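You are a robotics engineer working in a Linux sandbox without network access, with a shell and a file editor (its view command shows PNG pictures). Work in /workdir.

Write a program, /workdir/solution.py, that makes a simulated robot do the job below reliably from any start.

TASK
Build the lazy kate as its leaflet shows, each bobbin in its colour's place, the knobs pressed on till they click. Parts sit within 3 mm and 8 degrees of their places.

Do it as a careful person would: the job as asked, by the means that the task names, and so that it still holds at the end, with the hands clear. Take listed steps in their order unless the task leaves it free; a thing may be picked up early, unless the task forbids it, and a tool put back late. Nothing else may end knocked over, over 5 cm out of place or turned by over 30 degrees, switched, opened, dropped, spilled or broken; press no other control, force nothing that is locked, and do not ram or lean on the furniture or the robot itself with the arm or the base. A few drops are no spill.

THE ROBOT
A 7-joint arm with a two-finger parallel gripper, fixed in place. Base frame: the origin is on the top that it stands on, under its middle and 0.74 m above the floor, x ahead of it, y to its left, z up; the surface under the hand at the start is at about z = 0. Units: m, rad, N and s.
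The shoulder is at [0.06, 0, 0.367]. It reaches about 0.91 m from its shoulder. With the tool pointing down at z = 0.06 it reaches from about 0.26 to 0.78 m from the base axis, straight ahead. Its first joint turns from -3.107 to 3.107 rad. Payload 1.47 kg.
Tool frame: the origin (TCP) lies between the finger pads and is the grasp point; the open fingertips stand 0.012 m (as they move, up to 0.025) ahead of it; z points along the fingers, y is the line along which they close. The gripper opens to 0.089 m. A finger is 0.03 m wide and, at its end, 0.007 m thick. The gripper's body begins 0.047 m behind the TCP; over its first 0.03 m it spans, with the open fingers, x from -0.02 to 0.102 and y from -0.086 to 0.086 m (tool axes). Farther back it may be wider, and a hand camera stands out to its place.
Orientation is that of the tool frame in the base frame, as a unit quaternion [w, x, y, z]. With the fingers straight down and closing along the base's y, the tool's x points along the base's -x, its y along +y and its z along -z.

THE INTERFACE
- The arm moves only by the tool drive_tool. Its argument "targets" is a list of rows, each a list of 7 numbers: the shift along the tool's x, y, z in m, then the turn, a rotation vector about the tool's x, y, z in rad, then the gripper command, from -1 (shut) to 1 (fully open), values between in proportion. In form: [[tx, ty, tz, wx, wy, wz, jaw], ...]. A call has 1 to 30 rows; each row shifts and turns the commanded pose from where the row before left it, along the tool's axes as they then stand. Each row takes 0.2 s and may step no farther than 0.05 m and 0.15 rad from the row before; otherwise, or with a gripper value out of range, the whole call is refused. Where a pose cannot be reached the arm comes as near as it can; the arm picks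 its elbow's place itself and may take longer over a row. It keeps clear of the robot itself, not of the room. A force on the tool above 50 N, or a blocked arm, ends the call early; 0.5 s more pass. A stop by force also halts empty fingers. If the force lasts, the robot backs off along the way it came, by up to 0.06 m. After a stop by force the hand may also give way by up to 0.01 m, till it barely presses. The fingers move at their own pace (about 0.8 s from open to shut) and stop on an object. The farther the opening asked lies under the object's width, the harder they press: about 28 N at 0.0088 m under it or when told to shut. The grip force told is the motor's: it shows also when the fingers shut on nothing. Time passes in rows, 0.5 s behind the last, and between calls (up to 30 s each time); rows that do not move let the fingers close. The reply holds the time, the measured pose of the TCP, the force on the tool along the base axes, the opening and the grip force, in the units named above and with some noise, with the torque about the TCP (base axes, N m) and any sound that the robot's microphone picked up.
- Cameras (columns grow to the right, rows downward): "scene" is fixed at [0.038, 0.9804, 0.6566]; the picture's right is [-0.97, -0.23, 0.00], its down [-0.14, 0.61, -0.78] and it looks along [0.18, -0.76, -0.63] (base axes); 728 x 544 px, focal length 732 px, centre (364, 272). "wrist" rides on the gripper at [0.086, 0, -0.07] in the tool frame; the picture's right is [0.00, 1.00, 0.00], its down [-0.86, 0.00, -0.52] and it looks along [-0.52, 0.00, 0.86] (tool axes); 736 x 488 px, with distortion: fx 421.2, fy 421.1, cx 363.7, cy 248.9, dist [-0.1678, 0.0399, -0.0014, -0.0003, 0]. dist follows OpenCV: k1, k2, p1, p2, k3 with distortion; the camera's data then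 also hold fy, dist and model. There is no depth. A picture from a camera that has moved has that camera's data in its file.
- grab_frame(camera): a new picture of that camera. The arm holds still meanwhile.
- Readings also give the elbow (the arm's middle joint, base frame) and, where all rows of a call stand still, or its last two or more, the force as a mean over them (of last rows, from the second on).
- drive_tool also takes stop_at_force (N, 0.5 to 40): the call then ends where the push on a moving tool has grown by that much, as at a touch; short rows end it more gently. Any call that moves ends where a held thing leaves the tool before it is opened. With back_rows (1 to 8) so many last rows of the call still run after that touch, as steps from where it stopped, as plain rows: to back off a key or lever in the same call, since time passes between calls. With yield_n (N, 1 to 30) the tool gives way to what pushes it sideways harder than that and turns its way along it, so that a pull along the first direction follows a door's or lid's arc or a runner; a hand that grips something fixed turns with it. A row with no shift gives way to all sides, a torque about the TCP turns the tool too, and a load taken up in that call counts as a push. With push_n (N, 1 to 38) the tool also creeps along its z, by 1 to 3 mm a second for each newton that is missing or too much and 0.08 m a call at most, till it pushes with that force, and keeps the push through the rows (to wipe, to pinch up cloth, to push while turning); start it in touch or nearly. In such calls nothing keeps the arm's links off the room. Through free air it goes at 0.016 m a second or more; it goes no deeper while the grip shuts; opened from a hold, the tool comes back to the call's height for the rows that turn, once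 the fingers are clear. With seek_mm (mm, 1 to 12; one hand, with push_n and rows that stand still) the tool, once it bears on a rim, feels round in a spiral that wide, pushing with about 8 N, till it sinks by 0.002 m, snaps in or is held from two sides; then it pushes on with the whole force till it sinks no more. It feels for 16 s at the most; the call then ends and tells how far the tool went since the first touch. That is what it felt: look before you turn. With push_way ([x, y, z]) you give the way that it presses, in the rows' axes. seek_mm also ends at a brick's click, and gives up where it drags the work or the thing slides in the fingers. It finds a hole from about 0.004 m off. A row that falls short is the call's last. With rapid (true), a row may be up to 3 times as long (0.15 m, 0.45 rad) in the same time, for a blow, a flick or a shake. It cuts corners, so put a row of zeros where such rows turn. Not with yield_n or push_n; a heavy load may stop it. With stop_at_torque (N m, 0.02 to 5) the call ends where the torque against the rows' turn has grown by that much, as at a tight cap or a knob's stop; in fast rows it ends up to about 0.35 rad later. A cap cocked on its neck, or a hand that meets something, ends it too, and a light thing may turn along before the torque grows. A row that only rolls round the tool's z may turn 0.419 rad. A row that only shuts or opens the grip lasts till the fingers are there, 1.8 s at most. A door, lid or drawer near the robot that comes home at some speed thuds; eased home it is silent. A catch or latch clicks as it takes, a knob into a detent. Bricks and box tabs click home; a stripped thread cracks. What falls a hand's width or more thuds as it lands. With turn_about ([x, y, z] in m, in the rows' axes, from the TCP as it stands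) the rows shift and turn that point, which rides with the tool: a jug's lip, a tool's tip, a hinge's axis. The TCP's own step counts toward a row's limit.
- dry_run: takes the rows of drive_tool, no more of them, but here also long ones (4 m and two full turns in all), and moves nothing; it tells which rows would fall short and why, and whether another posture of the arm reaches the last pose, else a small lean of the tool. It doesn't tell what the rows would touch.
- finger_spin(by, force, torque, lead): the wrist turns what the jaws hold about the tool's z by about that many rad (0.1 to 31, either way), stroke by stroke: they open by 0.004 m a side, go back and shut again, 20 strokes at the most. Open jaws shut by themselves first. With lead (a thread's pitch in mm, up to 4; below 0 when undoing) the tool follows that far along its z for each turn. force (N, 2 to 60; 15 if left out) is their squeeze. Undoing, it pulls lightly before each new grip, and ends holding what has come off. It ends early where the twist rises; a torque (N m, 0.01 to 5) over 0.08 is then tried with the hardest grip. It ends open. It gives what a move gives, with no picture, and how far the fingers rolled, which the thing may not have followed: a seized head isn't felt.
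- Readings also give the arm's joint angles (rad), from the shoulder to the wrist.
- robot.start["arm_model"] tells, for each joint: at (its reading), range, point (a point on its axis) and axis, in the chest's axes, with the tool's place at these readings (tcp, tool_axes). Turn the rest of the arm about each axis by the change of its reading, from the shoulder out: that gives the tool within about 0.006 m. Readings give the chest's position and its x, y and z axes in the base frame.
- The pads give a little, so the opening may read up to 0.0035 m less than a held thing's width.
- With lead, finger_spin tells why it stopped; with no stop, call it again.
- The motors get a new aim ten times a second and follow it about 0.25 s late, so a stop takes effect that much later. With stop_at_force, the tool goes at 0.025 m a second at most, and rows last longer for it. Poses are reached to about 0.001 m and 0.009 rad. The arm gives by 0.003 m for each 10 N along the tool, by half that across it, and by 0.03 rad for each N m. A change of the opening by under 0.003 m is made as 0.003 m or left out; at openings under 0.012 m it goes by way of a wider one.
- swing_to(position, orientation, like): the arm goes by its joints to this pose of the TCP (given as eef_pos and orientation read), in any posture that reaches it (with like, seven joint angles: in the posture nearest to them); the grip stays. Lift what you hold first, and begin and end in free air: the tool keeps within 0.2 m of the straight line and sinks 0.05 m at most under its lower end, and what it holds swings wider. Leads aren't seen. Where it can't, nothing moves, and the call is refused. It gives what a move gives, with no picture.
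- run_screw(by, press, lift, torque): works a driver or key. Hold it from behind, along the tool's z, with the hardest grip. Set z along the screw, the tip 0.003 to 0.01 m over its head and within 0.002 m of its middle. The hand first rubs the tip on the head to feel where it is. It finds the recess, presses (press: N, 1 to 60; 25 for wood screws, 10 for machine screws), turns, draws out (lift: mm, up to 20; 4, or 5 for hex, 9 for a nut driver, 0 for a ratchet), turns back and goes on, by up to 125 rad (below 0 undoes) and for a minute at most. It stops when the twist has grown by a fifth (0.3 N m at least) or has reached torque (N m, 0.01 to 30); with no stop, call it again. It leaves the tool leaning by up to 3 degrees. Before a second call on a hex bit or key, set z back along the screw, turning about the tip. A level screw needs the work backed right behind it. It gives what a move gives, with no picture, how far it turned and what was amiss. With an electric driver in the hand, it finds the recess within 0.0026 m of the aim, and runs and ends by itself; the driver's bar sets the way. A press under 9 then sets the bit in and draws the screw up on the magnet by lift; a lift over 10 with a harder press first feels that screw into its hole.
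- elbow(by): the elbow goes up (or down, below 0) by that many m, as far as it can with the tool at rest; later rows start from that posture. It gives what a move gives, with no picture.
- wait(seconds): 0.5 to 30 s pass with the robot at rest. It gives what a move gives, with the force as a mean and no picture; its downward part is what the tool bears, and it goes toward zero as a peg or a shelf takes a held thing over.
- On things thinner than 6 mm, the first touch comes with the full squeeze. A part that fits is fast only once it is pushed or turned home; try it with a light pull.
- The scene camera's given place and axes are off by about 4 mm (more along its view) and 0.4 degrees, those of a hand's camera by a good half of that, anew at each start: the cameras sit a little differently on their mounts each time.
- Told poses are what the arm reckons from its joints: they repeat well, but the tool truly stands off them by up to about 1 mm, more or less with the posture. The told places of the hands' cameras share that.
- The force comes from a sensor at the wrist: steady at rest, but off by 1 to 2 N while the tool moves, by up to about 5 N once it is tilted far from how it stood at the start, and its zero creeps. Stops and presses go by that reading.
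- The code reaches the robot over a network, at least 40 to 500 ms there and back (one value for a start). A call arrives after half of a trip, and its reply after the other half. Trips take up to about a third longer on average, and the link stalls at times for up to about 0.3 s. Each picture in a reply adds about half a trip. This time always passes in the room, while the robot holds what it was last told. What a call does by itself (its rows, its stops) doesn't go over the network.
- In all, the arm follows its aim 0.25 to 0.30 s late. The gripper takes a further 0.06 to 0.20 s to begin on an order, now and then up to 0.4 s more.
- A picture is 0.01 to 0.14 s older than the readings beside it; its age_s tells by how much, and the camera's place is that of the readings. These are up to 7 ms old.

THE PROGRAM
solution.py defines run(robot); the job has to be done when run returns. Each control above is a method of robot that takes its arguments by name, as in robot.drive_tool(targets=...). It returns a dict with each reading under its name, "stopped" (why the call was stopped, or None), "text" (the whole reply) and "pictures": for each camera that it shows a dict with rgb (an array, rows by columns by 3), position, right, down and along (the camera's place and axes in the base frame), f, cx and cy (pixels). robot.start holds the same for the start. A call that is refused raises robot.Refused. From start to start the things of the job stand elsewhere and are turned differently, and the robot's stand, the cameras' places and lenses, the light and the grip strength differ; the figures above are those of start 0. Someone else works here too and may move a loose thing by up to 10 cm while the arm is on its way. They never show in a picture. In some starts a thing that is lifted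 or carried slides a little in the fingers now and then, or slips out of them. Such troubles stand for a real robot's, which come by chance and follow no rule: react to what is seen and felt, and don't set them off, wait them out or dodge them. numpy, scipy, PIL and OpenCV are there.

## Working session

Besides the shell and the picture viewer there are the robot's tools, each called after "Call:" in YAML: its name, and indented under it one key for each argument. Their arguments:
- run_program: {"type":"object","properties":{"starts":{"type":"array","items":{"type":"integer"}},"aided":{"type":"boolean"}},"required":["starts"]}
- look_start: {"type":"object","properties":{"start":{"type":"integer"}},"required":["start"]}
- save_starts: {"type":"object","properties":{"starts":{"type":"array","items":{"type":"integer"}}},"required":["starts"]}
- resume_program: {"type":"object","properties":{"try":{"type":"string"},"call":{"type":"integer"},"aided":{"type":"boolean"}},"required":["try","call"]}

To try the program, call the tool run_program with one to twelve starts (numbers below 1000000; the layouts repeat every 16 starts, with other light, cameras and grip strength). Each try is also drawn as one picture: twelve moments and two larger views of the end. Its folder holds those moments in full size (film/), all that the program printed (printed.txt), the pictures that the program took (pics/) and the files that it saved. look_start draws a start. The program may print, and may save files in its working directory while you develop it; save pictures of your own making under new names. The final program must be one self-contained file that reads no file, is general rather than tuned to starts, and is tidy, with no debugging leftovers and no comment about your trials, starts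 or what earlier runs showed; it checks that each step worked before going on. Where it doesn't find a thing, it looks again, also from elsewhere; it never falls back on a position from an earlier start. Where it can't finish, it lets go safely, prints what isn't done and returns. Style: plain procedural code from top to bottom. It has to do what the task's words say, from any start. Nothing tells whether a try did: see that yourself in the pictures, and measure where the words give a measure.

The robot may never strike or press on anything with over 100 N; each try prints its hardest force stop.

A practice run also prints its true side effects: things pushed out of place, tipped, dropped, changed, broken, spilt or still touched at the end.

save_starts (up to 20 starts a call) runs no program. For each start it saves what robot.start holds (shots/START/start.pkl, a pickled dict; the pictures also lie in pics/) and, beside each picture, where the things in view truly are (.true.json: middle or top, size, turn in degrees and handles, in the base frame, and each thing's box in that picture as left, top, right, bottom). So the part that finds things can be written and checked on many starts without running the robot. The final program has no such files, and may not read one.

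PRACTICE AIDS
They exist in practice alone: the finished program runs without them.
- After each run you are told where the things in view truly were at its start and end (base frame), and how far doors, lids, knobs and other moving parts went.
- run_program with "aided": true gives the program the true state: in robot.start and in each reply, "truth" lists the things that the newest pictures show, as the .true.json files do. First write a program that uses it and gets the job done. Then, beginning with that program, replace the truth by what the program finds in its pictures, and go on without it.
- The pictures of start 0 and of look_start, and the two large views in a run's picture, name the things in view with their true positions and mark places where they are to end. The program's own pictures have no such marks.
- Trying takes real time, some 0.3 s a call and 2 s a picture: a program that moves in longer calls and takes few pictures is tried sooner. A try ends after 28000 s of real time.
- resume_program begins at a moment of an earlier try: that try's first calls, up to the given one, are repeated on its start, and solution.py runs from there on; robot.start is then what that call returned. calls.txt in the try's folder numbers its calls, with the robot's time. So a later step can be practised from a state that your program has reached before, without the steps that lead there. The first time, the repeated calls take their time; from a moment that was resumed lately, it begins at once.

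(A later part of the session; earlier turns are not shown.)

```bash
cd /workdir; cat src/c_vision.py; cat src/d_find.py
```

```text
# ---------------------------------------------------------------- pictures

def make_shot(picture, pose, opening):
    """A picture of the hand camera with all that is needed to measure in it."""
    u, _, vt = np.linalg.svd(np.array([picture["right"], picture["down"], picture["along"]], float).T)
    told = frame(picture["position"], u @ vt)
    arm.camera_places.append(inv(pose) @ told)
    places = np.array(arm.camera_places)
    on_tool = frame(np.median(places[:, :3, 3], axis=0), Rotation.from_matrix(places[:, :3, :3]).mean().as_matrix())
    image = cv2.GaussianBlur(picture["rgb"].astype(np.float32), (0, 0), 0.6)
    shot = dict(image=image, told=told, tool=told @ inv(on_tool), dist=np.array(picture["dist"], float),
                focus=np.array([picture["f"], picture["fy"]]), centre=np.array([picture["cx"], picture["cy"]]))
    shot["load"] = solids_of([dict(arm.held, pose=shot["tool"] @ arm.hold)]) if arm.held else []
    shot["clear"] = np.ones(image.shape[:2], np.uint8)
    for solid in posed(fingers(opening), shot["tool"]):
        corners = project(shot, skin([solid], 0.02))
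        cv2.fillConvexPoly(shot["clear"], cv2.convexHull(corners.astype(np.int32)), 0)
    shot["clear"] = cv2.erode(shot["clear"], np.ones((5, 5), np.uint8), borderValue=0)
    shot["edges"] = edge_field(image) * shot["clear"]
    return shot


def snap():
    picture = arm.robot.grab_frame(camera="wrist")["pictures"]["wrist"]
    return make_shot(picture, arm.pose, arm.opening)


def edge_field(image):
    """Per pixel a complex number: its angle twice that of the edge's normal, its size near 1 on a clear edge."""
    logs = np.log(image + 25)
    slope = cv2.Sobel(logs, cv2.CV_32F, 1, 0) + 1j * cv2.Sobel(logs, cv2.CV_32F, 0, 1)
    square, power = (slope ** 2).sum(2), (np.abs(slope) ** 2).sum(2)
    real, imag, power = (cv2.GaussianBlur(part.astype(np.float32), (0, 0), 0.8)
                         for part in (square.real, square.imag, power))
    return (real + 1j * imag) / (power + 0.06)


def camera_of(shot, mount=None):
    """The camera's true frame: the told one, corrected by how the camera sits on its mount."""
    mount = arm.mount if mount is None else mount
    return shot["told"] @ frame(mount[:3], turn(mount[3:]))


def project(shot, points, mount=None):
    local = carry(inv(camera_of(shot, mount)), points)
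    depth = np.maximum(local[..., 2], 1e-3)
    x, y = np.clip(local[..., 0] / depth, -1.6, 1.6), np.clip(local[..., 1] / depth, -1.6, 1.6)
    k1, k2, p1, p2, k3 = shot["dist"]
    r2 = x * x + y * y
    gain = 1 + r2 * (k1 + r2 * (k2 + r2 * k3))
    bent = np.stack([x * gain + 2 * p1 * x * y + p2 * (r2 + 2 * x * x),
                     y * gain + 2 * p2 * x * y + p1 * (r2 + 2 * y * y)], -1)
    return bent * shot["focus"] + shot["centre"]


def nearest(layer, pixels):
    """A layer's values at the pixels; beyond the picture, those of its border."""
    columns = np.clip((pixels[..., 0] + 0.5).astype(int), 0, layer.shape[1] - 1)
    rows = np.clip((pixels[..., 1] + 0.5).astype(int), 0, layer.shape[0] - 1)
    return layer[rows, columns]


def sample(image, pixels):
    pixels = pixels.astype(np.float32)
    return cv2.remap(image, pixels[..., 0], pixels[..., 1], cv2.INTER_CUBIC, borderMode=cv2.BORDER_REPLICATE)


def outline(kind, pose, shot, others=()):
    """The visible points of a thing's outline, fewer on edges seen end on, and their normals in the picture."""
    solids, eye = posed(SHAPES[kind], pose), camera_of(shot)[:3, 3]
    points, ways = (np.vstack(parts) for parts in zip(*[edge_points(solid, eye) for solid in solids]))
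    breadth = np.minimum(2 * norm(np.cross(ways, points - eye), axis=1) / norm(points - eye, axis=1), 1)
    shown = np.diff(np.floor(np.cumsum(breadth)), prepend=0) > 0
    shown &= ~hidden(points, eye, solids + list(others) + shot["load"])
    points, ways = points[shown], ways[shown]
    along = project(shot, points + 1e-4 * ways) - project(shot, points)
    return points, along[:, ::-1] * [-1, 1] / np.maximum(norm(along, axis=1), 1e-9)[:, None]


def find_edges(shot, pixels, normals, reach):
    """Where the strongest step of colour lies along each normal, and how strong it is."""
    steps = np.arange(-reach - 1, reach + 1.01, 0.5)
    line = pixels[:, None] + steps[:, None] * normals[:, None]
    across = (normals[:, ::-1] * [-1, 1])[:, None]
    profile = sum(sample(shot["image"], line + offset * across) for offset in (-0.8, 0, 0.8)) / 3
    slope, steps = norm(profile[:, 2:] - profile[:, :-2], axis=2), steps[1:-1]
    rows = np.arange(len(pixels))
    best = np.argmax((slope * np.exp(-0.5 * (steps / reach) ** 2))[:, 1:-1], axis=1) + 1
    before, peak, after = slope[rows, best - 1], slope[rows, best], slope[rows, best + 1]
    offset = steps[best] + 0.25 * np.clip((before - after) / np.minimum(before - 2 * peak + after, -1e-6), -1, 1)
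    return pixels + offset[:, None] * normals, peak * (peak >= np.maximum(before, after))


def fit(kind, pose, shots, play, about=None, others=(), reaches=(5, 3, 2, 2), mount_play=(0,) * 6):
    """Refine a pose till the thing's outline lies on the pictures' edges.

    play gives how far it may be off along and round the axes of the frame about (0: not at all), and
    mount_play the same for the camera on its mount, which is then corrected too.
    """
    about = pose if about is None else about
    play = np.r_[play, mount_play].astype(float)
    free, first_mount = np.flatnonzero(play), arm.mount

    def unpack(values):
        change = np.zeros(12)
        change[free] = values * play[free]
        return about @ frame(change[:3], turn(change[3:6])) @ inv(about) @ pose, first_mount + change[6:]

    def misfit(values, seen, softness):
        moved, mount = unpack(values)
        errors = [values]
        for shot, local, edges, normals, weights in seen:
            off = ((project(shot, carry(moved, local), mount) - edges) * normals).sum(1) / softness
            errors.append(weights * softness * np.sign(off) * np.sqrt(np.log1p(off ** 2)))
        return np.concatenate(errors)

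    values = np.zeros(len(free))
    for reach in reaches:
        moved, arm.mount = unpack(values)
        seen = []
        for shot in shots:
            points, normals = outline(kind, moved, shot, others)
            shown = nearest(shot["clear"], project(shot, points)) > 0
            if shown.any():
                edges, strength = find_edges(shot, project(shot, points[shown]), normals[shown], reach)
                weights = np.clip((strength - 3) / 15, 0, 1)
                seen.append((shot, carry(inv(moved), points[shown]), edges, normals[shown], weights))
        values = least_squares(misfit, values, args=(seen, reach / 4), max_nfev=15).x
    moved, arm.mount = unpack(values)
    return moved


def match(kind, pose, shots, shifts=np.zeros((1, 3)), others=()):
    """For each shift of the pose: how well the thing's outline agrees with the pictures' edges, up to 1."""
    total, count, wanted = np.zeros(len(shifts)), np.zeros(len(shifts)), 0
    for shot in shots:
        points, normals = outline(kind, pose, shot, others)
        pixels = project(shot, points + shifts[:, None])
        total += (nearest(shot["edges"], pixels) * (normals[:, 0] - 1j * normals[:, 1]) ** 2).real.sum(1)
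        count += nearest(shot["clear"], pixels).sum(1)
        wanted = max(wanted, len(points))
    return total / np.maximum(count, max(0.6 * wanted, 20))


def level_grid(reach, step):
    ticks = np.arange(-int(reach / step), int(reach / step) + 1) * step
    return np.array([[x, y, 0.0] for x in ticks for y in ticks])


def scan_flat(kind, height, shots, yaws, count):
    """The best places, anywhere on the table, of a large thing's flat outline at a known height."""
    cell, corner, size = 0.002, np.array([-0.25, -0.7]), (800, 640)
    rows, columns = np.indices(size)
    plane = np.dstack([corner[0] + cell * columns, corner[1] + cell * rows, np.full(size, height)])
    field, seen = np.zeros(size, complex), np.zeros(size)
    for shot in shots:
        pixels = project(shot, plane)
        clear = cv2.erode(nearest(shot["clear"], pixels), np.ones((5, 5), np.uint8))
        field += edge_field(np.maximum(sample(shot["image"], pixels), 0)) * clear
        seen += clear
    field /= np.maximum(seen, 1)
    best, best_yaw, half = np.full(size, -1.0), np.zeros(size), 90
    for yaw in yaws:
        pattern = np.zeros((2 * half + 1, 2 * half + 1), complex)
        solids = [solid for solid in posed(SHAPES[kind], standing(0, 0, 0, yaw)) if solid["edges"]]
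        for solid in solids:
            points, ways = edge_points(solid, Z)
            at = np.rint(points[:, :2] / cell).astype(int) + half
            np.add.at(pattern, (at[:, 1], at[:, 0]), -(ways[:, 0] + 1j * ways[:, 1]) ** 2 / len(points) / len(solids))
        score = sum(cv2.filter2D(part(field).astype(np.float32), -1, part(pattern).astype(np.float32),
                                 borderType=cv2.BORDER_CONSTANT) for part in (np.real, np.imag))
        best_yaw[score > best] = yaw
        best = np.maximum(best, score)
    found = []
    for _ in range(count):
        row, column = np.unravel_index(best.argmax(), size)
        found.append((best[row, column], standing(*plane[row, column, :2], 0, best_yaw[row, column])))
        best[np.hypot(rows - row, columns - column) * cell < 0.1] = -1
    return found


# ---------------------------------------------------------------- looking

SIGHT = turn(Y * 6 * DEG) @ CAMERA_LOOK      # a ray that passes well clear of the fingers
FAR, MIDDLING, NEAR = 0.44, 0.33, 0.2        # distances from which things are found and measured
SWEEPS = [(0.42, (55, 20, -15, -50)), (0.55, (-75, -45, -15, 15, 45, 75)), (0.39, (100, 60, 0, -60, -100))]
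FLAT_PLAY = (0.01, 0.01, 0, 0, 0, 0.1)
MOUNT_PLAY = (0.004, 0.004, 0.004, 0.006, 0.006, 0.006)
GOOD_MATCH = {"base": 0.6, "tray": 0.68, "leaflet": 0.8, "bobbin": 0.5, "disc": 0.6, "knob": 0.6, "rod": 0.42,
              "guide": 0.4, "filled rack": 0.36, "filled holder": 0.36}


def look_at(point, distance, twist=0, tilt=0, lowest=0.0):
    """Take a picture of a point from the place nearest to the wanted one that is free and within reach."""
    points, solids = load_skin(arm.opening), surroundings(arm.held)
    changes = product(range(-120, 121, 20), range(-50, 51, 10), (0, 0.04, 0.08, 0.14, 0.2))
    for more_twist, more_tilt, farther in sorted(changes, key=lambda c: abs(c[0]) / 2 + abs(c[1]) + 400 * c[2]):
        axes = hand_axes(azimuth_of(point) + np.pi - (twist + more_twist) * DEG, (tilt + more_tilt) * DEG)
        eye = point - axes @ SIGHT * (distance + farther)
        pose = frame(eye - axes @ CAMERA_PLACE, axes)
        if (pose[2, 3] > lowest and to_polar(pose)[1] > 0.2 and strain(pose) < 1.8
                and is_free(pose, points, solids, 0.025) and clearance(carry(pose, points), COLUMNS) > 0.025
                and not hidden(point[None], eye, PLATE + COLUMNS)[0]):
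            with suppress(Trouble):
                travel(pose)
            break
    return snap()


def look_round(point, distance, twists, tilt=0, lowest=0.0):
    """Pictures of a point from several sides, the nearest side first."""
    twists = twists if to_polar(arm.aim)[3] < 0 else twists[::-1]
    return [look_at(point, distance, twist, tilt, lowest) for twist in twists]


def sweep(radius, azimuths):
    """Pictures of the table from high above, on an arc round the robot."""
    shots = []
    for azimuth in np.array(azimuths) * DEG:
        place = SHOULDER + radius * np.array([np.cos(azimuth), np.sin(azimuth)])
        with suppress(Trouble):
            travel(frame([*place, 0.45], hand_axes(azimuth + np.pi, -15 * DEG)))
        shots.append(snap())
    return shots


def search(kind, poses, shots, centre, reach, step, count):
    """The best places within reach of the centre for a thing in one of the poses, resting on what is there."""
    tile, found = 21 * step, []
    screens = solids_of(all_of("leaflet")) + PLATE + COLUMNS
    for corner in level_grid(reach + tile / 2, tile):
        places = level_grid(tile / 2, step) + corner + [centre[0], centre[1], 0]
        places[:, 2] = ground(places)
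        places = places[~np.all([hidden(places + Z * 0.01, camera_of(shot)[:3, 3], screens) for shot in shots], axis=0)]
        for pose in poses if len(places) and norm(corner) < reach + tile / 2 else ():
            scores = match(kind, shifted(pose, places.mean(0)), shots, places - places.mean(0))
            for _ in range(2):
                best = scores.argmax()
                found.append((scores[best], shifted(pose, places[best]), places[best]))
                scores[norm(places - places[best], axis=1) < 0.015] = -1
    kept = []
    for _, pose, place in sorted(found, key=lambda entry: -entry[0]):
        if len(kept) < count and all(norm(place - other) > max(0.012, HEIGHT.get(kind, 0) / 4) for _, other in kept):
            kept.append((pose, place))
    return [pose for pose, _ in kept]


def best_fit(kind, poses, shots, reaches=(10, 6, 3, 2)):
    """Of some rough places of a large thing the one that fits best, refined; None if none fits well."""
    poses = [fit(kind, pose, shots, FLAT_PLAY, reaches=reaches) for pose in poses]
    scores = [match(kind, pose, shots)[0] for pose in poses]
    return poses[np.argmax(scores)] if max(scores, default=0) > GOOD_MATCH[kind] else None


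def middle_of(thing):
    return carry(thing["pose"], Z * HEIGHT[thing["kind"]] / 2)


def is_taken(kind, pose):
    """Whether a part in this pose would be inside the table, a known thing or the robot."""
    axis = carry(pose, np.linspace(0.2, 0.8, 7)[:, None] * Z * HEIGHT[kind])
    return np.any(axis[:, 2] < ground(axis)) or clearance(axis, surroundings() + COLUMNS) < 0.001


def colour_at(points, shots, solids=()):
    """The middle colour of those points that the pictures show; None if they show too few."""
    colours = [np.zeros((0, 3))]
    for shot in shots:
        pixels = project(shot, points)
        shown = (nearest(shot["clear"], pixels) > 0) & ~hidden(points, camera_of(shot)[:3, 3], solids)
        colours.append(nearest(shot["image"], pixels[shown]))
    colours = np.vstack(colours)
    return np.median(colours, axis=0) if len(colours) >= 12 else None


def hue_of(colour):
    return colour / colour.sum()


def yarn_colour(pose, shots):
    angles, heights = np.meshgrid(np.linspace(0, 2 * np.pi, 24, endpoint=False), np.linspace(0.025, 0.07, 6))
    points = np.column_stack([0.027 * np.cos(angles.ravel()), 0.027 * np.sin(angles.ravel()), heights.ravel()])
    return colour_at(carry(pose, points), shots, posed(SHAPES["bobbin"], pose) + solids_of(all_of("bobbin")))


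# ---------------------------------------------------------------- the survey

def find_base():
    """Find the base from high above, and learn from it how the camera sits on its mount."""
    for radius, azimuths in SWEEPS:
        shots = sweep(radius, azimuths)
        score, pose = scan_flat("base", BASE_TOP, shots, np.arange(0, 360, 3) * DEG, 1)[0]
        if score > 0.33:
            world.base_shots = look_round(carry(pose, Z * BASE_TOP), FAR, (-80, 0, 80), -10, HIGH)
            poses = [fit("base", pose @ standing(0, 0, 0, yaw), world.base_shots, FLAT_PLAY, reaches=(10, 6, 3))
                     for yaw in (0, np.pi)]
            pose = max(poses, key=lambda pose: match("base", pose, world.base_shots)[0])
            pose = fit("base", pose, world.base_shots + shots, FLAT_PLAY, reaches=(8, 5, 3, 2), mount_play=MOUNT_PLAY)
            if match("base", pose, world.base_shots)[0] > GOOD_MATCH["base"]:
                world.base, world.overview = add_thing("base", pose), shots
                return
            arm.mount = np.zeros(6)
    raise Trouble("the base was not found")


def read_leaflet():
    """Find the leaflet and read the bobbins' colours, left to right, in its picture of the finished kate."""
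    base = world.base["pose"]
    centre, shots = carry(base, [0, 0.19, 0.05]), list(world.base_shots)
    for reach, spread, twist in ((0.1, 24, 0), (0.2, 45, 40), (0.45, 90, -40)):
        shots.append(look_at(centre, FAR, twist, -45, HIGH))
        poses = [standing(0, 0, 0, yaw_of(base) + angle * DEG) for angle in range(-spread, spread + 1, 3)]
        views = shots + world.overview * (twist != 0)
        pose = best_fit("leaflet", search("leaflet", poses, views, centre, reach, 0.005, 3), views)
        if pose is not None:
            colours = [colour_at(carry(pose @ SHEET, level_grid(0.003, 0.001) + [x, y, 0]), views)
                       for x, y in LEAFLET_BOBBINS]
            if all(colour is not None for colour in colours):
                add_thing("leaflet", pose)
                return colours
            centre = carry(pose @ SHEET, [*LEAFLET_BOBBINS[1], 0])
    raise Trouble("the leaflet was not found")


def find_tray(side):
    """Find the tray beside one end of the base, and give it with pictures of it from several sides."""
    shots = []
    for x, y in ((0.32, 0), (0.45, 0.1), (0.4, -0.15)):
        shots += look_round(carry(world.base["pose"], [side * x, y, 0]), FAR, (-40, 40), -20, HIGH)
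        poses = [pose for _, pose in scan_flat("tray", TRAY_RIM, shots, np.arange(0, 180, 3) * DEG, 3)
                 if all(norm(pose[:3, 3] - tray["pose"][:3, 3]) > 0.2 for tray in all_of("tray"))]
        pose = best_fit("tray", poses, shots, (6, 4, 2))
        if pose is not None:
            return add_thing("tray", pose), shots + look_round(carry(pose, Z * 0.04), MIDDLING, (-70, 0, 70), 0, 0.22)
    raise Trouble("a tray was not found")


def find_holders(tray, shots):
    """Add the rack with the rods or the holder with the guide, if it stands in this tray."""
    poses = [standing(0, 0, 0, yaw_of(tray["pose"]) + yaw) for yaw in (0, np.pi / 2)]
    for kind, holder in HOLDERS.items():
        if not all_of(kind):
            whole = "filled " + holder
            pose = best_fit(whole, search(whole, poses, shots, tray["pose"][:3, 3], 0.13, 0.002, 3), shots, (3, 2))
            if pose is not None:
                add_thing(holder, pose)
                for slot in SLOTS[holder]:
                    add_thing(kind, pose @ slot)


def add_part(kind, pose, shots):
    colour = yarn_colour(pose, shots) if kind == "bobbin" else 0
    if colour is not None:
        add_thing(kind, pose)["colour"] = colour


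def find_parts(kind, shots, centre):
    """Add the parts of a kind that are still wanted and that the pictures show standing round the centre."""
    found = []
    for pose in search(kind, [np.eye(4)], shots, centre, 0.25, 0.002, 8) if is_missing(kind) else ():
        if not is_taken(kind, pose):
            pose = fit(kind, pose, shots, (0.003, 0.003, 0, 0, 0, 0), reaches=(3, 2))
            found.append((match(kind, pose, shots, others=solids_of(all_of("bobbin")))[0], pose))
    log("candidates", kind, [f"{score:.2f}" for score, _ in found])
    for score, pose in sorted(found, key=lambda entry: -entry[0]):
        if score > GOOD_MATCH[kind] and is_missing(kind) and not is_taken(kind, pose):
            add_part(kind, pose, shots)


def calibrate():
    """Learn more exactly, from close views of the base, how the camera sits on its mount."""
    top = carry(world.base["pose"], [0, 0, BASE_TOP])
    shots = look_round(top, NEAR, (-110, -55, 0, 55, 110)) + [look_at(top, NEAR, 20, -25)]
    world.base["pose"] = fit("base", world.base["pose"], shots + world.base_shots + world.overview, FLAT_PLAY,
                             reaches=(8, 5, 3, 2, 2), mount_play=MOUNT_PLAY)
    if match("base", world.base["pose"], shots)[0] < GOOD_MATCH["base"]:
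        raise Trouble("the base is not where it was")
```

```bash
cd /workdir; cat src/d_stray.py; cat dev/build.py; cat dev/ed.py; cat dev/mkres.py; ls runs | tail -30
```

```text
# ---------------------------------------------------------------- finding things anew

# How a loose part can rest: the height of its middle, its axis's angle from upright and its roll about that axis.
RESTS = {"rod": [(0.0066, 93, 0)], "disc": [(0.004, 0, 0), (0.013, 25, 0)], "bobbin": [(0.05, 0, 0), (0.029, 90, 0)],
         "knob": [(0.0125, 0, 0), (0.012, 90, 0), (0.011, 180, 0)],
         "guide": [(0.058, 0, 0), (0.008, 90, 90), (0.01, 88, 0)]}
# How far down a part's axis may point. Discs and bobbins are the same either way up.
LOWEST_AXIS = {"rod": -0.8, "disc": -0.3, "bobbin": -0.3, "knob": -np.inf, "guide": -0.8}
STRAY_MATCH = {"bobbin": 0.42, "disc": 0.5, "knob": 0.5, "rod": 0.52, "guide": 0.55}
NEARBY, LEVEL_PLAY = level_grid(0.012, 0.001), (0.003, 0.003, 0, 0, 0, 0.015)


def resting_poses(kind, rest, count):
    """A part resting so above the origin, turned in count ways if that makes a difference."""
    height, pitch, roll = rest
    pose = frame(Z * height, turn(Y * pitch * DEG) @ turn(Z * roll * DEG)) @ frame(-Z * HEIGHT[kind] / 2)
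    count = count if pitch % 180 else 16 if kind == "guide" else 1
    return [standing(0, 0, 0, yaw) @ pose for yaw in np.linspace(0, 2 * np.pi, count, endpoint=False)]


def blocking(thing):
    """The solids that may hide a thing."""
    return solids_of(other for other in world.things if other is not thing and other is not arm.held
                     and norm(other["pose"][:3, 3] - thing["pose"][:3, 3]) < 0.25)


def locate(thing, shots, shifts=NEARBY, play=LEVEL_PLAY):
    """A thing's pose, measured anew near where it is believed to be; None if it is not seen there."""
    kind, others = thing["kind"], blocking(thing)
    pose = shifted(thing["pose"], shifts[match(kind, thing["pose"], shots, shifts, others).argmax()])
    pose = fit(kind, pose, shots, play, frame(pose[:3, 3]), others)
    score = match(kind, pose, shots, others=others)[0]
    log("locate", kind, score, (pose - thing["pose"])[:3, 3] * 1000)
    stayed = kind in PARTS and norm((pose - thing["pose"])[:3, 3]) < 0.003
    return pose if score > GOOD_MATCH[kind] * (0.7 if stayed else 1) else None


def sight(part, shots, shifts=NEARBY, play=LEVEL_PLAY):
    """Like locate, but with a closer look from several sides before the part is taken to be gone."""
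    pose = locate(part, shots, shifts, play) if shots else None
    if pose is None:
        pose = locate(part, look_round(middle_of(part), NEAR, (-60, 10, 80)), shifts, play)
    return pose


def move_along(support, pose):
    """Give the base or a tray a new pose, and take along what stands on it."""
    back, half = inv(support["pose"]), SUPPORTS[support["kind"]][0]
    for thing in world.things:
        if np.all(np.abs((back @ thing["pose"])[:2, 3]) < half):
            thing["pose"] = pose @ back @ thing["pose"]


def follow(support):
    """Measure the base or a tray anew, searching for it if it has been moved. Gives the pictures of it."""
    kind, top = support["kind"], BASE_TOP if support is world.base else TRAY_RIM
    for _ in range(2):
        shots = look_round(carry(support["pose"], Z * 0.04), MIDDLING, (-70, 0, 70), 0, 0.22)
        pose = locate(support, shots, level_grid(0.004, 0.001))
        if pose is not None:
            move_along(support, pose)
            return shots
        shots += look_round(support["pose"][:3, 3], FAR, (-50, 50), -10, HIGH)
        found = scan_flat(kind, top, shots, yaw_of(support["pose"]) + np.arange(-87, 90, 3) * DEG, 4)
        pose = best_fit(kind, [pose for _, pose in found if norm((pose - support["pose"])[:3, 3]) < 0.16], shots)
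        if pose is not None:
            move_along(support, pose)
    raise Trouble(f"the {kind} was not found again")


def unexplained(shot):
    """The picture without the edges of the fingers and of the things that are known."""
    eye, keep = camera_of(shot)[:3, 3], cv2.erode(shot["clear"], np.ones((7, 7), np.uint8))
    solids = [solid for thing in world.things for solid in posed(SHAPES[thing["kind"]], thing["pose"])]
    for solid in solids:
        points, ways = edge_points(dict(solid, edges="top foot sides" if solid["half"][2] else "top"), eye)
        shown = ~hidden(points, eye, solids) & ((points - eye) @ shot["told"][:3, 2] > 0.05)
        ways *= max(solid["half"].max() / 22, 0.0013)
        strokes = np.stack([project(shot, points - ways), project(shot, points + ways)], axis=1)
        cv2.polylines(keep, np.rint(strokes[shown]).astype(np.int32), False, 0, 4)
    return dict(shot, edges=shot["edges"] * keep)


def lean(kind, pose, shots, eye):
    """Refine a pose that looks right from the eye, letting the part lie higher and lean on something."""
    random = np.random.default_rng(0)
    for scale in (1, 0.6, 0.35, 0.2):
        middle = middle_of(dict(kind=kind, pose=pose))
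        ray = (eye - middle) / (eye - middle)[2]
        shifts = scale * random.normal(size=(300, 5)) @ np.vstack([0.002 * np.eye(3), 0.015 * ray, 0.005 * pose[:3, 2]])
        turns = scale * random.normal(size=(50, 3)) * (0.17, 0.17, 0.07)
        shifts[0] = turns[0] = 0
        tries = [swivelled(pose, middle, vector) for vector in turns]
        scores = np.array([match(kind, tried, shots, shifts) for tried in tries])
        row, column = np.unravel_index(scores.argmax(), scores.shape)
        pose = shifted(tries[row], shifts[column])
    return fit(kind, pose, shots, (0.002, 0.002, 0.002, 0.05, 0.05, 0.05), frame(middle), reaches=(3, 2))


def is_borne(kind, pose):
    """Whether a part in this pose would rest on something."""
    points = skin(posed(SHAPES[kind], pose))
    return points[:, 2].min() < 0.008 or clearance(points, surroundings()) < 0.008


def strays(kind, shots, centre, reach, step, count):
    """Scores and poses, the best first, of an unknown part that stands, lies or leans near the centre."""
    shots, found = [unexplained(shot) for shot in shots], []
    for rest, shot in product(RESTS[kind], shots):
        poses = resting_poses(kind, rest, max(int(2.4 * HEIGHT[kind] / step), 12))
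        for pose in search(kind, poses, [shot], centre, reach, step, count):
            middle = middle_of(dict(kind=kind, pose=pose))
            flat = fit(kind, pose, shots, LEVEL_PLAY, frame(middle), reaches=(3, 2))
            leaning = lean(kind, pose, shots, camera_of(shot)[:3, 3])
            middle = middle_of(dict(kind=kind, pose=leaning))
            reverse = swivelled(leaning, middle, leaning[:3, 0] * np.pi)
            reverse = fit(kind, reverse, shots, LEVEL_PLAY, frame(middle), reaches=(3, 2))
            for handicap, pose in ((0, flat), (0.05, leaning), (0.06, reverse)):
                if not is_taken(kind, pose) and is_borne(kind, pose) and pose[2, 2] >= LOWEST_AXIS[kind]:
                    found.append((match(kind, pose, shots, others=blocking(dict(pose=pose)))[0] - handicap, pose))
    return sorted(found, key=lambda entry: -entry[0])


def hunt(kind):
    """Look for the missing parts of a kind: where one was last seen, then farther and farther from there."""
    start = world.last_seen.get(kind, world.base["pose"][:3, 3]) * [1, 1, 0]
    centres = [np.r_[SHOULDER, 0] + turn(Z * azimuth * DEG) @ X * radius
               for radius, step in ((0.3, 50), (0.56, 28)) for azimuth in range(-100, 101, step)]
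    for centre in [start] + sorted(centres, key=lambda centre: norm(centre - start)):
        if not is_missing(kind):
            return
        examined = []
        for score, rough in strays(kind, look_round(centre, FAR, (-60, 10, 80), 0, 0.22), centre, 0.22, 0.003, 2):
            place = middle_of(dict(kind=kind, pose=rough))
            is_new = all(norm(place - other) > 0.025 for other in examined)
            if is_missing(kind) and score > 0.3 and is_new and len(examined) < 4:
                examined.append(place)
                shots = look_round(place, NEAR + HEIGHT[kind] / 3, (-70, 0, 70))
                found = strays(kind, shots, place, 0.02, 0.0016, 1)
                log("stray", kind, score, place * 1000, [f"{s:.2f}/{np.arccos(min(p[2, 2], 1)) / DEG:.0f}" for s, p in found[:6]])
                if found and found[0][0] > STRAY_MATCH[kind]:
                    add_part(kind, found[0][1], shots)
    if is_missing(kind):
        raise Trouble(f"a {kind} was not found")
import ast,glob,sys
src=''.join(open(f).read() for f in sorted(glob.glob('/workdir/src/*.py')))
open('/workdir/dev/core.py','w').write(src)
if sys.argv[1:]:
    src+=''.join(open(f'/workdir/dev/{n}.py').read() for n in sys.argv[1:])
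else:
    drop=set()
    for n in ast.walk(ast.parse(src)):
        if isinstance(n,ast.Expr) and isinstance(n.value,ast.Call) and getattr(n.value.func,'id','')=='log':
            drop|=set(range(n.lineno,n.end_lineno+1))
    src=''.join(l for i,l in enumerate(src.splitlines(True),1) if i not in drop)
    ast.parse(src)
open('/workdir/solution.py','w').write(src)
def sub(path, old, new, count=1):
    path='/workdir/'+path
    s=open(path).read()
    assert old in s, (path, old)
    open(path,'w').write(s.replace(old,new,count))
def between(path, a, b, new):
    path='/workdir/'+path
    s=open(path).read(); i=s.index(a); j=s.index(b,i) if b else len(s)
    open(path,'w').write(s[:i]+new+s[j:])
"""usage: mkres.py run call exp  -> builds solution.py that restores the state of the last shot at or before call and runs dev/exp.py's experiment(robot)"""
import sys,pickle,base64,subprocess,numpy as np
sys.path.insert(0,'/workdir/dev')
run,call,exp=sys.argv[1],int(sys.argv[2]),sys.argv[3]
S=pickle.load(open(f'/workdir/runs/{run}/shots.pkl','rb'))
i=max(k for k,s in enumerate(S) if s['call']<=call); s=dict(S[i]); s.pop('truth')
if s['held'] and i+1<len(S): s['hold']=S[i+1]['hold'] if not S[i+1]['held'] else s['hold']
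st=pickle.load(open('/workdir/shots/0/start.pkl','rb')); st={k:v for k,v in st.items() if k!='pictures'}
subprocess.run(['python3','/workdir/dev/build.py','debug'])
blob=base64.b64encode(pickle.dumps((s,st))).decode()
open('/workdir/solution.py','a').write(f'''
import base64 as _b
def restore(robot):
    s, st = _pickle.loads(_b.b64decode("{blob}"))
    now = robot.start
    class R:
        start = st; Refused = robot.Refused
        def __getattr__(self, n): return getattr(robot, n)
    begin(R()); _CALLS[0] = {call}
    note(now); arm.aim = arm.pose; arm.mount = s['mount']; world.things = s['things']; world.base = all_of('base')[0]; world.surveyed = True
    world.colours = [np.array(c, float) for c in ((170, 40, 40), (200, 190, 160), (40, 60, 130))]
    for step in STEPS:
        for p in all_of(step[0]):
            if norm((p['pose'] - seat_of(step))[:3, 3]) < 0.004: world.built[step] = p; world.done.add(step)
    order_jaws(arm.opening)
    if s['held']:
        arm.held = loose(s['held'])[0] if len(loose(s['held'])) == 1 else min(loose(s['held']), key=lambda p: plan_direct(p, p["pose"], [q for q in STEPS if q not in world.done][0])[0])
        arm.hold = s['hold']; arm.jaw = -1.0
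'''+open(f'/workdir/dev/{exp}.py').read()+'''
def run(robot):
    try: restore(robot); experiment()
    except Exception:
        import traceback; log('CRASH', traceback.format_exc()[-900:])
''')
024_start69
024_start70
024_start71
024_start76
024_start77
024_start83
025_start109
025_start84
025_start85
025_start87
025_start88
025_start90
025_start91
025_start93
025_start94
025_start95
026_start200
026_start201
026_start202
026_start203
026_start204
026_start205
026_start206
026_start207
027_start201
027_start204
027_start206
028_start201
028_start204
028_start206
```

```bash
cd /workdir; cat dev/debug.py; ls runs/028_start204; grep -n "STEP ('guide'" -A150 runs/028_start204/printed.txt | grep -v "settle\|  aim" | cut -c1-170 | head -90
```

```text
# ---- debugging hooks (never part of the final program)
import pickle as _pickle, time as _time
_LOG = open('log.txt', 'w'); _CALLS = [0]; _LIMIT = [2200]; _SHOTS = []
def _fmt(v):
    if isinstance(v, np.ndarray): return str(np.round(v, 2).tolist())
    if isinstance(v, (float, np.floating)): return f'{v:.2f}'
    if isinstance(v, list): return '[' + ' '.join(map(_fmt, v)) + ']'
    return str(v).replace('\n', ' ')
def log(*a):
    print(f"[{_CALLS[0]} {getattr(arm,'reading',{}).get('time_s',0):.0f}s]", *map(_fmt, a), file=_LOG, flush=True)
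class _Spy:
    def __init__(s, r): s.r = r; s.start = r.start; s.Refused = r.Refused
    def __getattr__(s, n):
        def call(**k):
            r = getattr(s.r, n)(**k)
            _CALLS[0] += 1
            if r.get('time_s', 0) > _LIMIT[0]: raise RuntimeError('time cap')
            if r.get('truth'): arm.truth = r['truth']
            odd = {a: b for a, b in r.items() if a not in _KNOWN and 'as much as was asked' not in str(b)}
            if odd: log('  !', n, odd)
            return r
        return call
_KNOWN = {'stopped','taken','stops so far','text','time_s','eef_pos','orientation','force','torque','gripper_width','grip_force','joint angles','elbow','chest position','chest axes','truth','pictures',"joints allow a turn about the tool's z of",'mean force'}
_begin = begin
def begin(robot): _begin(_Spy(robot))
_snap = snap
def snap():
    s = _snap(); s['call'] = _CALLS[0]
    _SHOTS.append(dict(call=_CALLS[0], opening=arm.opening, mount=arm.mount, held=arm.held and arm.held['kind'], hold=getattr(arm, 'hold', None),
                       things=[dict(t) for t in world.things], pose=arm.pose, truth=getattr(arm, 'truth', None)))
    _pickle.dump(_SHOTS, open('shots.pkl', 'wb'))
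    return s
_survey = survey
def survey():
    _survey(); log('mount', arm.mount * 1000)
    for t in world.things: log('  ', t['kind'], t['pose'][:3, 3] * 1000, yaw_of(t['pose']) / DEG)
_run = run
def run(robot):
    try: _run(robot)
    except Exception:
        import traceback; log('CRASH', traceback.format_exc()[-900:]); print('CRASH')
calls.txt
film
film.png
log.txt
pics
printed.txt
shots.pkl
solution.py
```

```bash
cd /workdir; cat dev/g6.py; cat dev/off.py; cat dev/stats.py
```

```text
from off import *
import re
init(0); sets=pickle.load(open('/tmp/guides.pkl','rb'))
for e in sets:
    S=run_shots(e['run']); L=open(f"/workdir/runs/{e['run']}/log.txt").read().split("STEP ('guide', 0)")[-1 if e['n']<50 else 1]
    pr=[(int(m[0]),m[1]=='True',np.array(eval(m[2]))/1000) for m in re.findall(r'\[(\d+) \d+s\] probe (\w+) (\[.*\])',L)][:1 if e['n']>50 else 4]
    e['pr']=[(ok or off[2]<-.0056,off,[x for x in S if x['call']>call][0]['hold']) for call,ok,off in pr]
def trial(w,b,H,R,C,verbose=False):
    SHAPES['guide'][:]=[block(both(w),both(w),(0,H),rounding=b),dict(drum(R,-.0001,.0001,edges='wire'),pose=frame([0,0,C],turn(X*np.pi/2)))]
    IN=[];MISS=[];SH=[];SC=[];LS=[]
    for e in sets:
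        arm.mount=e['mount']; world.things=e['before_things']; g=all_of('guide')[0]; old=[t for t in e['things'] if t['kind']=='guide'][0]['pose']
        new=locate(g,[e['before']]); LS.append(match('guide',new,[e['before']],others=blocking(g))[0])
        prior=e['prior']@inv(old)@new; prior[1,3]=e['prior'][1,3]
        arm.held=dict(kind='guide'); arm.hold=prior; arm.opening=.016
        h=measure_hold(e['sides']); arm.held=None; SH.append((h-prior)[:3,3]*1000)
        SC.append(match('guide',h,[dict(s,told=inv(s['tool'])@s['told']) for s in e['sides']])[0])
        base=[t for t in e['things'] if t['kind']=='base'][0]['pose']; tool=e['sides'][0]['tool']; row=[]
        for k,(ok,off,was) in enumerate(e['pr']):
            v=(off+tool[:3,:3]@(h-was)[:3,3])@base[:3,:3]*1000; v0=off@base[:3,:3]*1000
            (IN if ok else MISS).append(np.r_[v,v0[0],k]); row.append(f"{'IN' if ok else 'x'}({v[0]:.1f}/{v0[0]:.1f},{v[1]:.1f},{v[2]:.1f})")
        if verbose: print(e['run'][4:],np.round(SH[-1],1),round(SC[-1],2),' '.join(row))
    IN=np.array(IN);MISS=np.array(MISS);SH=np.array(SH); F=IN[IN[:,4]<2]
    print(f"w{w*1e3:.1f} b{b*1e3:.1f} H{H*1e3:.1f} R{R*1e3:.2f} C{C*1e3:.1f} | score {np.mean(SC):.3f} loc {np.mean(LS):.3f} min {np.min(LS):.2f} | shift x {SH[:,0].mean():.2f}+-{SH[:,0].std():.2f} | IN y {F[:,1].mean():.2f}+-{F[:,1].std():.2f} x {F[:,0].std():.2f}/{F[:,3].std():.2f} | miss y {MISS[:,1].mean():.2f}+-{MISS[:,1].std():.2f} z {MISS[:,2].mean():.2f}+-{MISS[:,2].std():.2f}")
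import core; core.log=lambda *a:None
if __name__=='__main__':
  for p in [(8,0,96,10.5,107),(8,1,96,10.4,107),(8,1.5,96,10.4,107),(8,2,96,10.4,107),(8,2,96.5,10.4,107),(8,2,97,10.4,107),(8,2.7,97,10.35,107),(8,2,96,10.4,106),(8,2,97,10.4,108),(7.8,1.5,96,10.4,107)]: trial(*np.array(p)/1000)
import sys,json,pickle,glob,time; sys.path.insert(0,'/workdir/dev')
from core import *
import core
def init(s=0):
    st=pickle.load(open(f'/workdir/shots/{s%16}/start.pkl','rb'))
    arm.model={k:np.array(v) for k,v in st['arm_model'].items()}; arm.chest=np.array(st['chest position'])
    arm.mount=np.zeros(6); arm.camera_places=[]; arm.middles=[]; arm.held=None; world.last_seen={}; arm.clicked=False; arm.tare=np.zeros(3); arm.jaw=1.; note(st); arm.aim=arm.pose; world.things=[]
    arm.model.update(tool=arm.pose,point=arm.model['point']+arm.chest)
    c=st['pictures']['wrist']; make_shot(c,arm.pose,arm.opening); arm.on=arm.camera_places[0]
    return st
def load(path,opening=0.089):
    j=json.load(open(path.replace('.png','.json'))); j['rgb']=cv2.imread(path)[:,:,::-1].copy()
    u,_,vt=np.linalg.svd(np.array([j['right'],j['down'],j['along']],float).T)
    s=make_shot(j,frame(j['position'],u@vt)@inv(arm.on),opening); s['rgb']=j['rgb']; s['name']=path; return s
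def draw(shot,items,scale=1,crop=None,others=()):
    im=np.clip(shot['image'],0,255).astype(np.uint8)[:,:,::-1].copy()
    im=cv2.resize(im,None,fx=scale,fy=scale,interpolation=cv2.INTER_CUBIC); allp=[]
    cs,_=cv2.findContours(cv2.resize(shot['clear'],None,fx=scale,fy=scale,interpolation=0),cv2.RETR_LIST,cv2.CHAIN_APPROX_NONE); cv2.drawContours(im,cs,-1,(255,0,255),1)
    for kind,pose in items:
        p,n=outline(kind,pose,shot,others); uv=(project(shot,p)+0.5)*scale-0.5; allp.append(uv)
        for u in uv: cv2.circle(im,(int(u[0]*16),int(u[1]*16)),16,(0,255,0),-1,cv2.LINE_AA,4)
    if crop:
        a=np.vstack(allp); c=np.clip((a.min(0)+a.max(0))/2,crop/2,np.array(im.shape[1::-1])-crop/2).astype(int); im=im[c[1]-crop//2:c[1]+crop//2,c[0]-crop//2:c[0]+crop//2]
    return im
def tile(ims,cols,path='/workdir/dev/a.png'):
    H=max(i.shape[0] for i in ims); W=max(i.shape[1] for i in ims); ims=[cv2.copyMakeBorder(i,0,H-i.shape[0],0,W-i.shape[1],0) for i in ims]
    while len(ims)%cols: ims.append(ims[0]*0)
    cv2.imwrite(path,np.vstack([np.hstack(ims[i:i+cols]) for i in range(0,len(ims),cols)]))
def show(p): return f"{np.round(p[:3,3]*1000,2)} yaw {yaw_of(p)/DEG:.1f} lean {np.round(p[:2,2]/DEG,2)}"
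RUNS={int(d.split('start')[1])%16:d for d in glob.glob('/workdir/runs/00[78]_start*')}
def truth(s):
    T={}
    for f in glob.glob(f'/workdir/shots/{s%16}/pics/*.true.json'):
        for t in json.load(open(f))['things']:
            n=t['name'].split()[-1]; T[(n,tuple(t['centre']))]=dict(kind=n,pose=standing(*t['centre'][:2],t['foot_top_z'][0],t['yaw']*DEG))
    return list(T.values())
def survey_set(s):
    init(s); d=RUNS[s]; p=pickle.load(open(d+'/survey.pkl','rb')); arm.mount=p['mount']
    return p['base'],[load(f) for f in sorted(glob.glob(d+'/pics/*_wrist.png'))[1:]]
def true_world(s):
    base,sh=survey_set(s); T=truth(s); world.barred=[]
    world.things=[t for t in T if t['kind'] in HEIGHT]; world.base=add_thing('base',base)
    rods=all_of('rod'); P=np.array([r['pose'][:2,3] for r in rods]); yaw=yaw_of(rods[0]['pose'])
    add_thing('rack',standing(*P.mean(0),0.006,yaw)); add_thing('tray',standing(*P.mean(0),0,yaw)@frame([0,-.08,0]))
    g=all_of('guide')[0]['pose']; add_thing('holder',shifted(g,-Z*.004)); add_thing('tray',shifted(g,-Z*.01)@frame([.062,-.075,0]))
    lf=[t for t in T if t['kind']=='leaflet']
    add_thing('leaflet',lf[0]['pose']@frame([0,-0.0965,0]) if lf else base@frame([0,.175,0]))

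def run_shots(d):
    S=pickle.load(open(f'/workdir/runs/{d}/shots.pkl','rb')); F=sorted(glob.glob(f'/workdir/runs/{d}/pics/*_wrist.png'),key=lambda f:int(f.split('/')[-1].split('_')[0]))[-len(S):]
    for s,f in zip(S,F): s['file']=f
    return S
def get(s):
    arm.mount=s['mount']; arm.camera_places=[]; arm.held=None
    j=json.load(open(s['file'].replace('.png','.json'))); j['rgb']=cv2.imread(s['file'])[:,:,::-1].copy()
    return make_shot(j,s['pose'],s['opening'])
def held_sets(runs,kind=None):
    for d in runs:
        S=run_shots(d)
        for i,s in enumerate(S):
            if s['held'] and not S[i-1]['held'] and i+1<len(S) and S[i+1]['held'] and kind in (None,s['held']):
                yield d,s,[dict(x,told=inv(x['tool'])@x['told'],load=[]) for x in (get(s),get(S[i+1]))]
def restore(d,call):
    S=run_shots(d); s=[x for x in S if x['call']<=call][-1]
    world.things=[dict(t) for t in s['things']]; world.base=all_of('base')[0]; world.barred=[]; world.built={}; world.done=set(); arm.mount=s['mount']
    for step in STEPS:
        for p in all_of(step[0]):
            if norm((p['pose'] - seat_of(step))[:3, 3]) < 0.004: world.built[step] = p
    return s
def describe(part,plan,shorts=(0,)):
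    cost,hold,gap,goal=plan
    if hold is None: return 'none'
    tool=part['pose']@inv(hold); c2,g2=plan_placing(part,hold,goal,shorts); t2=g2@inv(hold)
    return f"{cost:.1f} tilt {np.degrees(np.arctan2(-hold[0,2],-hold[2,2])):.0f} tip {(carry(inv(hold),[0,0,fingertip(WIDTH[part['kind']])]))[2]*1000:.0f} aside {hold[0,3]*1000:.0f} ring {abs(hold[1,0]):.0f} gap {gap*1000:.0f} | take tw {to_polar(tool)[3]/DEG:.0f} reach {np.round(reach_for(tool),3)} rc {reach_cost(tool):.1f} | put {c2:.1f} tw {to_polar(t2)[3]/DEG:.0f} reach {np.round(reach_for(t2),3)} rc {reach_cost(t2):.1f} at {np.round(g2[:3,3],3)}"
import sys,glob,re,collections
runs=[d for p in sys.argv[1:] for d in sorted(glob.glob(f'/workdir/runs/{p}*'))]
for d in runs:
    cur=None; n=collections.OrderedDict(); extra=[]
    for l in open(d+'/log.txt'):
        m=re.search(r"STEP \('(\w+)', (\d)\)",l)
        if m: cur=m.group(1)[0]+m.group(2); n.setdefault(cur,0)
        if ' probe ' in l: n[cur]+=1
        if 'TROUBLE' in l: extra.append(f"{cur}:"+l.split('TROUBLE')[1].strip()[:38])
        if 'leant' in l or 'CRASH' in l or 'thud' in l: extra.append(f"{cur}:!"+l.split('] ',1)[1].strip()[:70])
    print(d.split('/')[-1], ' '.join(f'{k}={v}' for k,v in n.items() if v!=1), '|', '; '.join(extra)[:400])
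```

```bash
cd /workdir; for r in 028_start204 028_start201 027_start201 027_start204; do echo == $r; grep -n "STEP ('guide'" -A400 runs/$r/log.txt | grep -E "probe|hold|locate|down|TROUBLE" | cut -c1-110 | head -64 | awk '{ $1=""; print }' | paste - - | cut -c1-200; done
```

```text
== 028_start204
 584s] locate guide 0.66 [0.08, -0.3, 0.0]	 602s] hold 0.74 [-1.7 0.7 0.2] -0.0 0.75 [-2.9 0.7 1.6] 0.3
 602s] locate base 0.95 [-0.3, -0.17, 0.0]	 611s] probe False [-0.21, -0.48, -2.71]
 612s] hold 0.71 [-0.5 0.7 0. ] 0.1 0.70 [-0.8 0.6 0.4] 0.2	 616s] probe False [1.0, 0.42, -1.75]
 616s] hold 0.61 [ 0.1 0.7 -0. ] 0.0 0.65 [-0.7 0.8 0.9] 0.0	 621s] probe False [-0.53, -0.15, -2.5]
 621s] hold 0.68 [-0.2 0.7 -0. ] -0.0 0.68 [-1.1 0.6 1.1] 0.0	 624s] probe False [-0.06, 0.63, -1.88]
 625s] hold 0.64 [-0.1 0.7 -0. ] -0.1 0.65 [-0.8 0.6 0.8] 0.2	 632s] hold 0.73 [0.1 0.6 0.1] 0.1 0.78 [-2.2 0.5 2.9] 0.8
 632s] locate base 0.93 [0.13, 0.16, 0.0]	 642s] probe False [-0.7, -0.3, -2.93]
 643s] hold 0.58 [0.8 0.4 0.1] -0.1 0.68 [-2.9 0.5 4.9] 1.1	 647s] probe False [-0.16, 0.54, -5.28]
 648s] hold 0.69 [ 0.6 0.9 -0.3] -0.7 0.71 [-2.1 0.6 0.9] -1.0	 652s] probe False [0.16, -0.65, -1.25]
 652s] hold 0.65 [0.1 0.9 0.2] 0.1 0.66 [-0.8 0.9 1.4] 0.3	 656s] probe False [0.23, -0.48, -1.83]
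 657s] hold 0.65 [0.1 0.9 0.1] 0.1 0.68 [-0.9 1. 1.3] 0.3	 661s] probe False [0.04, 0.71, -0.51]
 662s] hold 0.61 [0.6 1.2 0.2] 0.3 0.65 [-1. 1. -1.8] -1.3	 666s] probe False [-0.47, 0.19, -0.83]
 667s] hold 0.59 [1. 1.2 0.4] 0.6 0.72 [-4.4 0.7 1.5] -0.8	 671s] probe False [0.79, 0.26, -4.31]
 672s] hold 0.57 [1.6 1.1 0.1] -0.1 0.66 [-1.8 0.8 2.9] 0.3	 676s] probe False [0.46, -1.05, -4.76]
 677s] hold 0.63 [ 0.8 1.1 -0.2] -0.5 0.74 [-3. 0.7 4.4] 0.6	 682s] probe False [-0.55, 0.11, -6.01]
 682s] hold 0.54 [2.2 1.5 0. ] -0.1 0.70 [-3.6 0.8 1. ] -1.5	 687s] probe False [-0.09, -0.39, -3.63]
 687s] hold 0.62 [ 0.2 0.8 -0.2] -0.5 0.67 [-3.5 0.6 4.3] 0.6	 694s] hold 0.74 [-0.5 -0.6 -0.2] -0.4 0.75 [-0.8 -0.5 0.1] -0.4
 694s] locate base 0.96 [-0.06, 0.09, 0.0]	 702s] probe False [0.26, -0.1, -0.59]
 703s] hold 0.64 [-0.4 0.7 0.2] 0.0 0.61 [-1. 0.8 1.1] 0.3	 707s] probe False [-0.81, 1.21, -0.47]
 708s] hold 0.64 [-0.1 0.8 0.2] 0.2 0.64 [-2. 0.7 4.2] 1.4	 712s] probe False [-0.88, -0.07, -1.09]
 712s] hold 0.66 [-0. 0.7 0. ] -0.0 0.66 [-1.9 0.6 4.1] 1.2	 716s] probe False [0.51, 1.0, -0.8]
 717s] hold 0.66 [0.1 0.7 0.1] 0.1 0.65 [-1.6 0.5 2.1] 0.4	 721s] probe False [-0.23, -0.84, -1.8]
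 722s] hold 0.63 [-0.2 0.5 -0. ] -0.0 0.74 [-4.4 0.1 4.9] 0.5	 727s] probe False [0.2, -0.29, -7.11]
 728s] hold 0.56 [ 0.9 0.6 -0.1] -0.2 0.73 [-4.5 0.2 5.3] 0.3	 732s] probe False [-0.11, 0.42, -7.55]
 733s] hold 0.60 [ 0.8 0.6 -0.3] -0.4 0.70 [-2.7 0.5 3.8] -0.1	 738s] probe False [0.15, -0.24, -6.37]
 739s] hold 0.60 [ 0.8 1. -0.2] -0.5 0.66 [-3. 0.7 3. ] -0.3	 742s] probe False [0.57, -0.63, -0.46]
 743s] hold 0.57 [-0.4 0.9 0.2] 0.1 0.66 [-4.1 0.7 4.9] 0.9	 748s] probe False [-0.02, -0.22, -6.59]
 749s] hold 0.57 [ 1. 0.6 -0. ] 0.1 0.73 [-4. 0.5 6.2] 1.1	 752s] probe False [-0.45, 0.1, -7.58]
 753s] hold 0.54 [ 0.6 0.9 -0.3] -0.6 0.76 [-2.3 0.8 3.3] -0.3	 758s] probe False [0.86, -0.52, -5.26]
 758s] hold 0.48 [-4.2 0.3 -0.1] 0.1 0.76 [-7.6 0.2 8.5] 1.1	 762s] probe False [-0.01, -0.32, -11.93]
 764s] down [-0.01, -0.32, 7.97]	 766s] locate guide 0.63 [-0.06, -0.05, -1.95]
 773s] locate bobbin 0.86 [0.04, -0.25, 0.51]	 773s] locate bobbin 0.84 [0.11, 0.19, 0.34]
== 028_start201
 1414s] locate guide 0.65 [0.24, -0.22, 0.0]	 1436s] hold 0.83 [-2. -0.8 0.2] -0.1 0.83 [-2.2 -0.9 0.5] 0.1
 1436s] locate base 0.97 [0.04, -1.14, 0.0]	 1446s] probe False [0.68, -0.05, -0.68]
 1448s] hold 0.36 [0.7 0.3 0. ] 0.1 0.49 [-26.4 0.5 -16.9] -17.2	 1454s] probe False [-0.46, 0.11, 1.77]
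 1455s] hold 0.42 [ 0. -0.5 -0. ] 0.0 0.74 [15.8 -0.4 20.4] 14.9	 1462s] probe False [0.19, 0.41, -9.67]
 1463s] hold 0.37 [-1.7 0.2 -0.1] -0.4 0.51 [-16.4 0.2 -14.7] -14.1	 1467s] probe False [0.01, -0.24, 3.85]
 1468s] hold 0.51 [-2.2 -0.3 -0.1] -0.0 0.65 [11.6 -0.4 14.2] 10.2	 1478s] hold 0.58 [ 0.6 -0.5 0.3] 0.5 0.77 [7.3 0.1 3.9] 5.8
 1478s] locate base 0.91 [-0.05, -0.01, 0.0]	 1490s] probe False [0.76, -0.79, -7.15]
 1491s] hold 0.32 [3.7 0.8 0.1] -0.1 0.54 [-21.4 0.6 -19.5] -18.4	 1496s] probe False [0.29, -0.29, 4.77]
 1497s] hold 0.42 [-1.5 0.7 -0. ] -0.0 0.69 [18.9 0.3 15.7] 13.9	 1504s] probe False [0.17, -0.1, -3.73]
 1505s] hold 0.44 [ 0.9 0.7 -0.1] 0.1 0.47 [-2.9 0.5 2.5] -0.4	 1511s] probe False [0.72, -0.27, -0.69]
 1512s] hold 0.36 [ 0.1 0.5 -0. ] 0.1 0.56 [-13. 0.4 -3.9] -5.7	 1518s] probe False [-0.05, -0.06, -2.23]
 1519s] hold 0.34 [-0.6 0.3 0.2] -0.1 0.48 [-3. 0.2 -0.7] -1.3	 1523s] probe False [-0.3, 0.44, -2.05]
 1525s] hold 0.50 [ 1.9 0.4 -0.1] 0.1 0.51 [-0.9 0.1 3.6] -0.8	 1530s] probe False [-1.06, -0.91, -1.08]
 1532s] hold 0.49 [-0.3 0.1 0. ] 0.3 0.61 [-5.8 -0. 7.2] 0.1	 1538s] probe False [1.17, 0.9, -10.16]
 1539s] hold 0.51 [-1.1 -0. -0.2] -0.2 0.59 [-6.2 -0.4 6.4] -0.3	 1546s] probe False [-1.0, -0.09, -9.25]
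 1547s] hold 0.54 [-1.7 0.1 0.4] 0.2 0.59 [-4.1 -0.2 3.5] -1.0	 1553s] probe False [0.11, 0.28, -2.04]
 1554s] hold 0.51 [-2.1 -0. -0.4] -0.8 0.53 [-5.8 0.1 -5. ] -4.3	 1564s] hold 0.40 [-0. -0.7 0.2] 0.0 0.79 [13.9 0.3 10.2] 9.7
 1564s] locate base 0.96 [0.08, -0.04, 0.0]	 1578s] probe False [0.52, 0.24, -3.99]
 1579s] hold 0.35 [-3.9 0. -0. ] 0.1 0.58 [-18.3 -0.1 -16.1] -15.8	 1584s] probe False [-0.51, -0.07, 4.13]
 1586s] hold 0.46 [-1.4 -0.1 -0. ] 0.1 0.73 [15.7 0.3 15.2] 13.1	 1592s] probe False [0.02, 0.38, -5.7]
 1593s] hold 0.43 [3. 0.8 0. ] -0.0 0.51 [-13.2 0.8 -7.5] -8.7	 1599s] probe False [0.12, -0.42, 0.11]
 1600s] hold 0.42 [-0.4 0.7 0.1] -0.1 0.54 [4.2 0.4 1.9] 2.1	 1606s] probe False [-0.23, 0.95, 0.59]
 1607s] hold 0.47 [ 2.1 0.7 -0. ] 0.0 0.63 [3.7 0.6 2.1] 2.0	 1612s] probe False [-1.18, -0.27, 0.44]
 1614s] hold 0.67 [ 1.6 0.7 -0. ] 0.4 0.67 [ 2. 0.6 -0.4] 0.4	 1619s] probe False [0.35, 1.11, 0.62]
 1620s] hold 0.64 [0.5 0.6 0. ] 0.2 0.67 [-0.1 0.6 0.9] 0.4	 1626s] probe False [0.53, 0.62, 0.71]
 1627s] hold 0.70 [0.7 0.7 0.1] 0.3 0.70 [0. 0.6 1.2] 0.6	 1631s] probe False [1.36, -0.29, 1.17]
 1632s] hold 0.46 [0.1 0.6 0. ] 0.0 0.54 [-4. 0.4 -2.3] -2.2	 1638s] probe False [-0.28, 0.54, 0.79]
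 1639s] hold 0.67 [ 0.1 0.6 -0. ] 0.0 0.69 [-0.2 0.6 0.4] 0.2	 1644s] probe False [0.88, -1.23, 0.94]
 1646s] hold 0.43 [-0.3 0.6 -0.1] 0.2 0.57 [-5.4 0.6 -1.4] -1.2	 1651s] probe False [-0.16, -1.77, 0.48]
 1652s] hold 0.33 [-0.1 -0. 0.2] 0.1 0.45 [-7.2 -0.3 -1.4] -3.9	 1658s] probe False [-0.28, -0.1, 0.38]
 1659s] hold 0.42 [4.4 0.6 0. ] 0.1 0.57 [-4.1 0.5 -2.3] -4.5	 1665s] probe False [-1.58, 0.67, -0.08]
 1666s] hold 0.42 [ 0.4 0.5 -0.1] 0.1 0.79 [ 9.5 0.5 10.6] 9.4	 1669s] TROUBLE a guide did not go in
== 027_start201
== 027_start204
```

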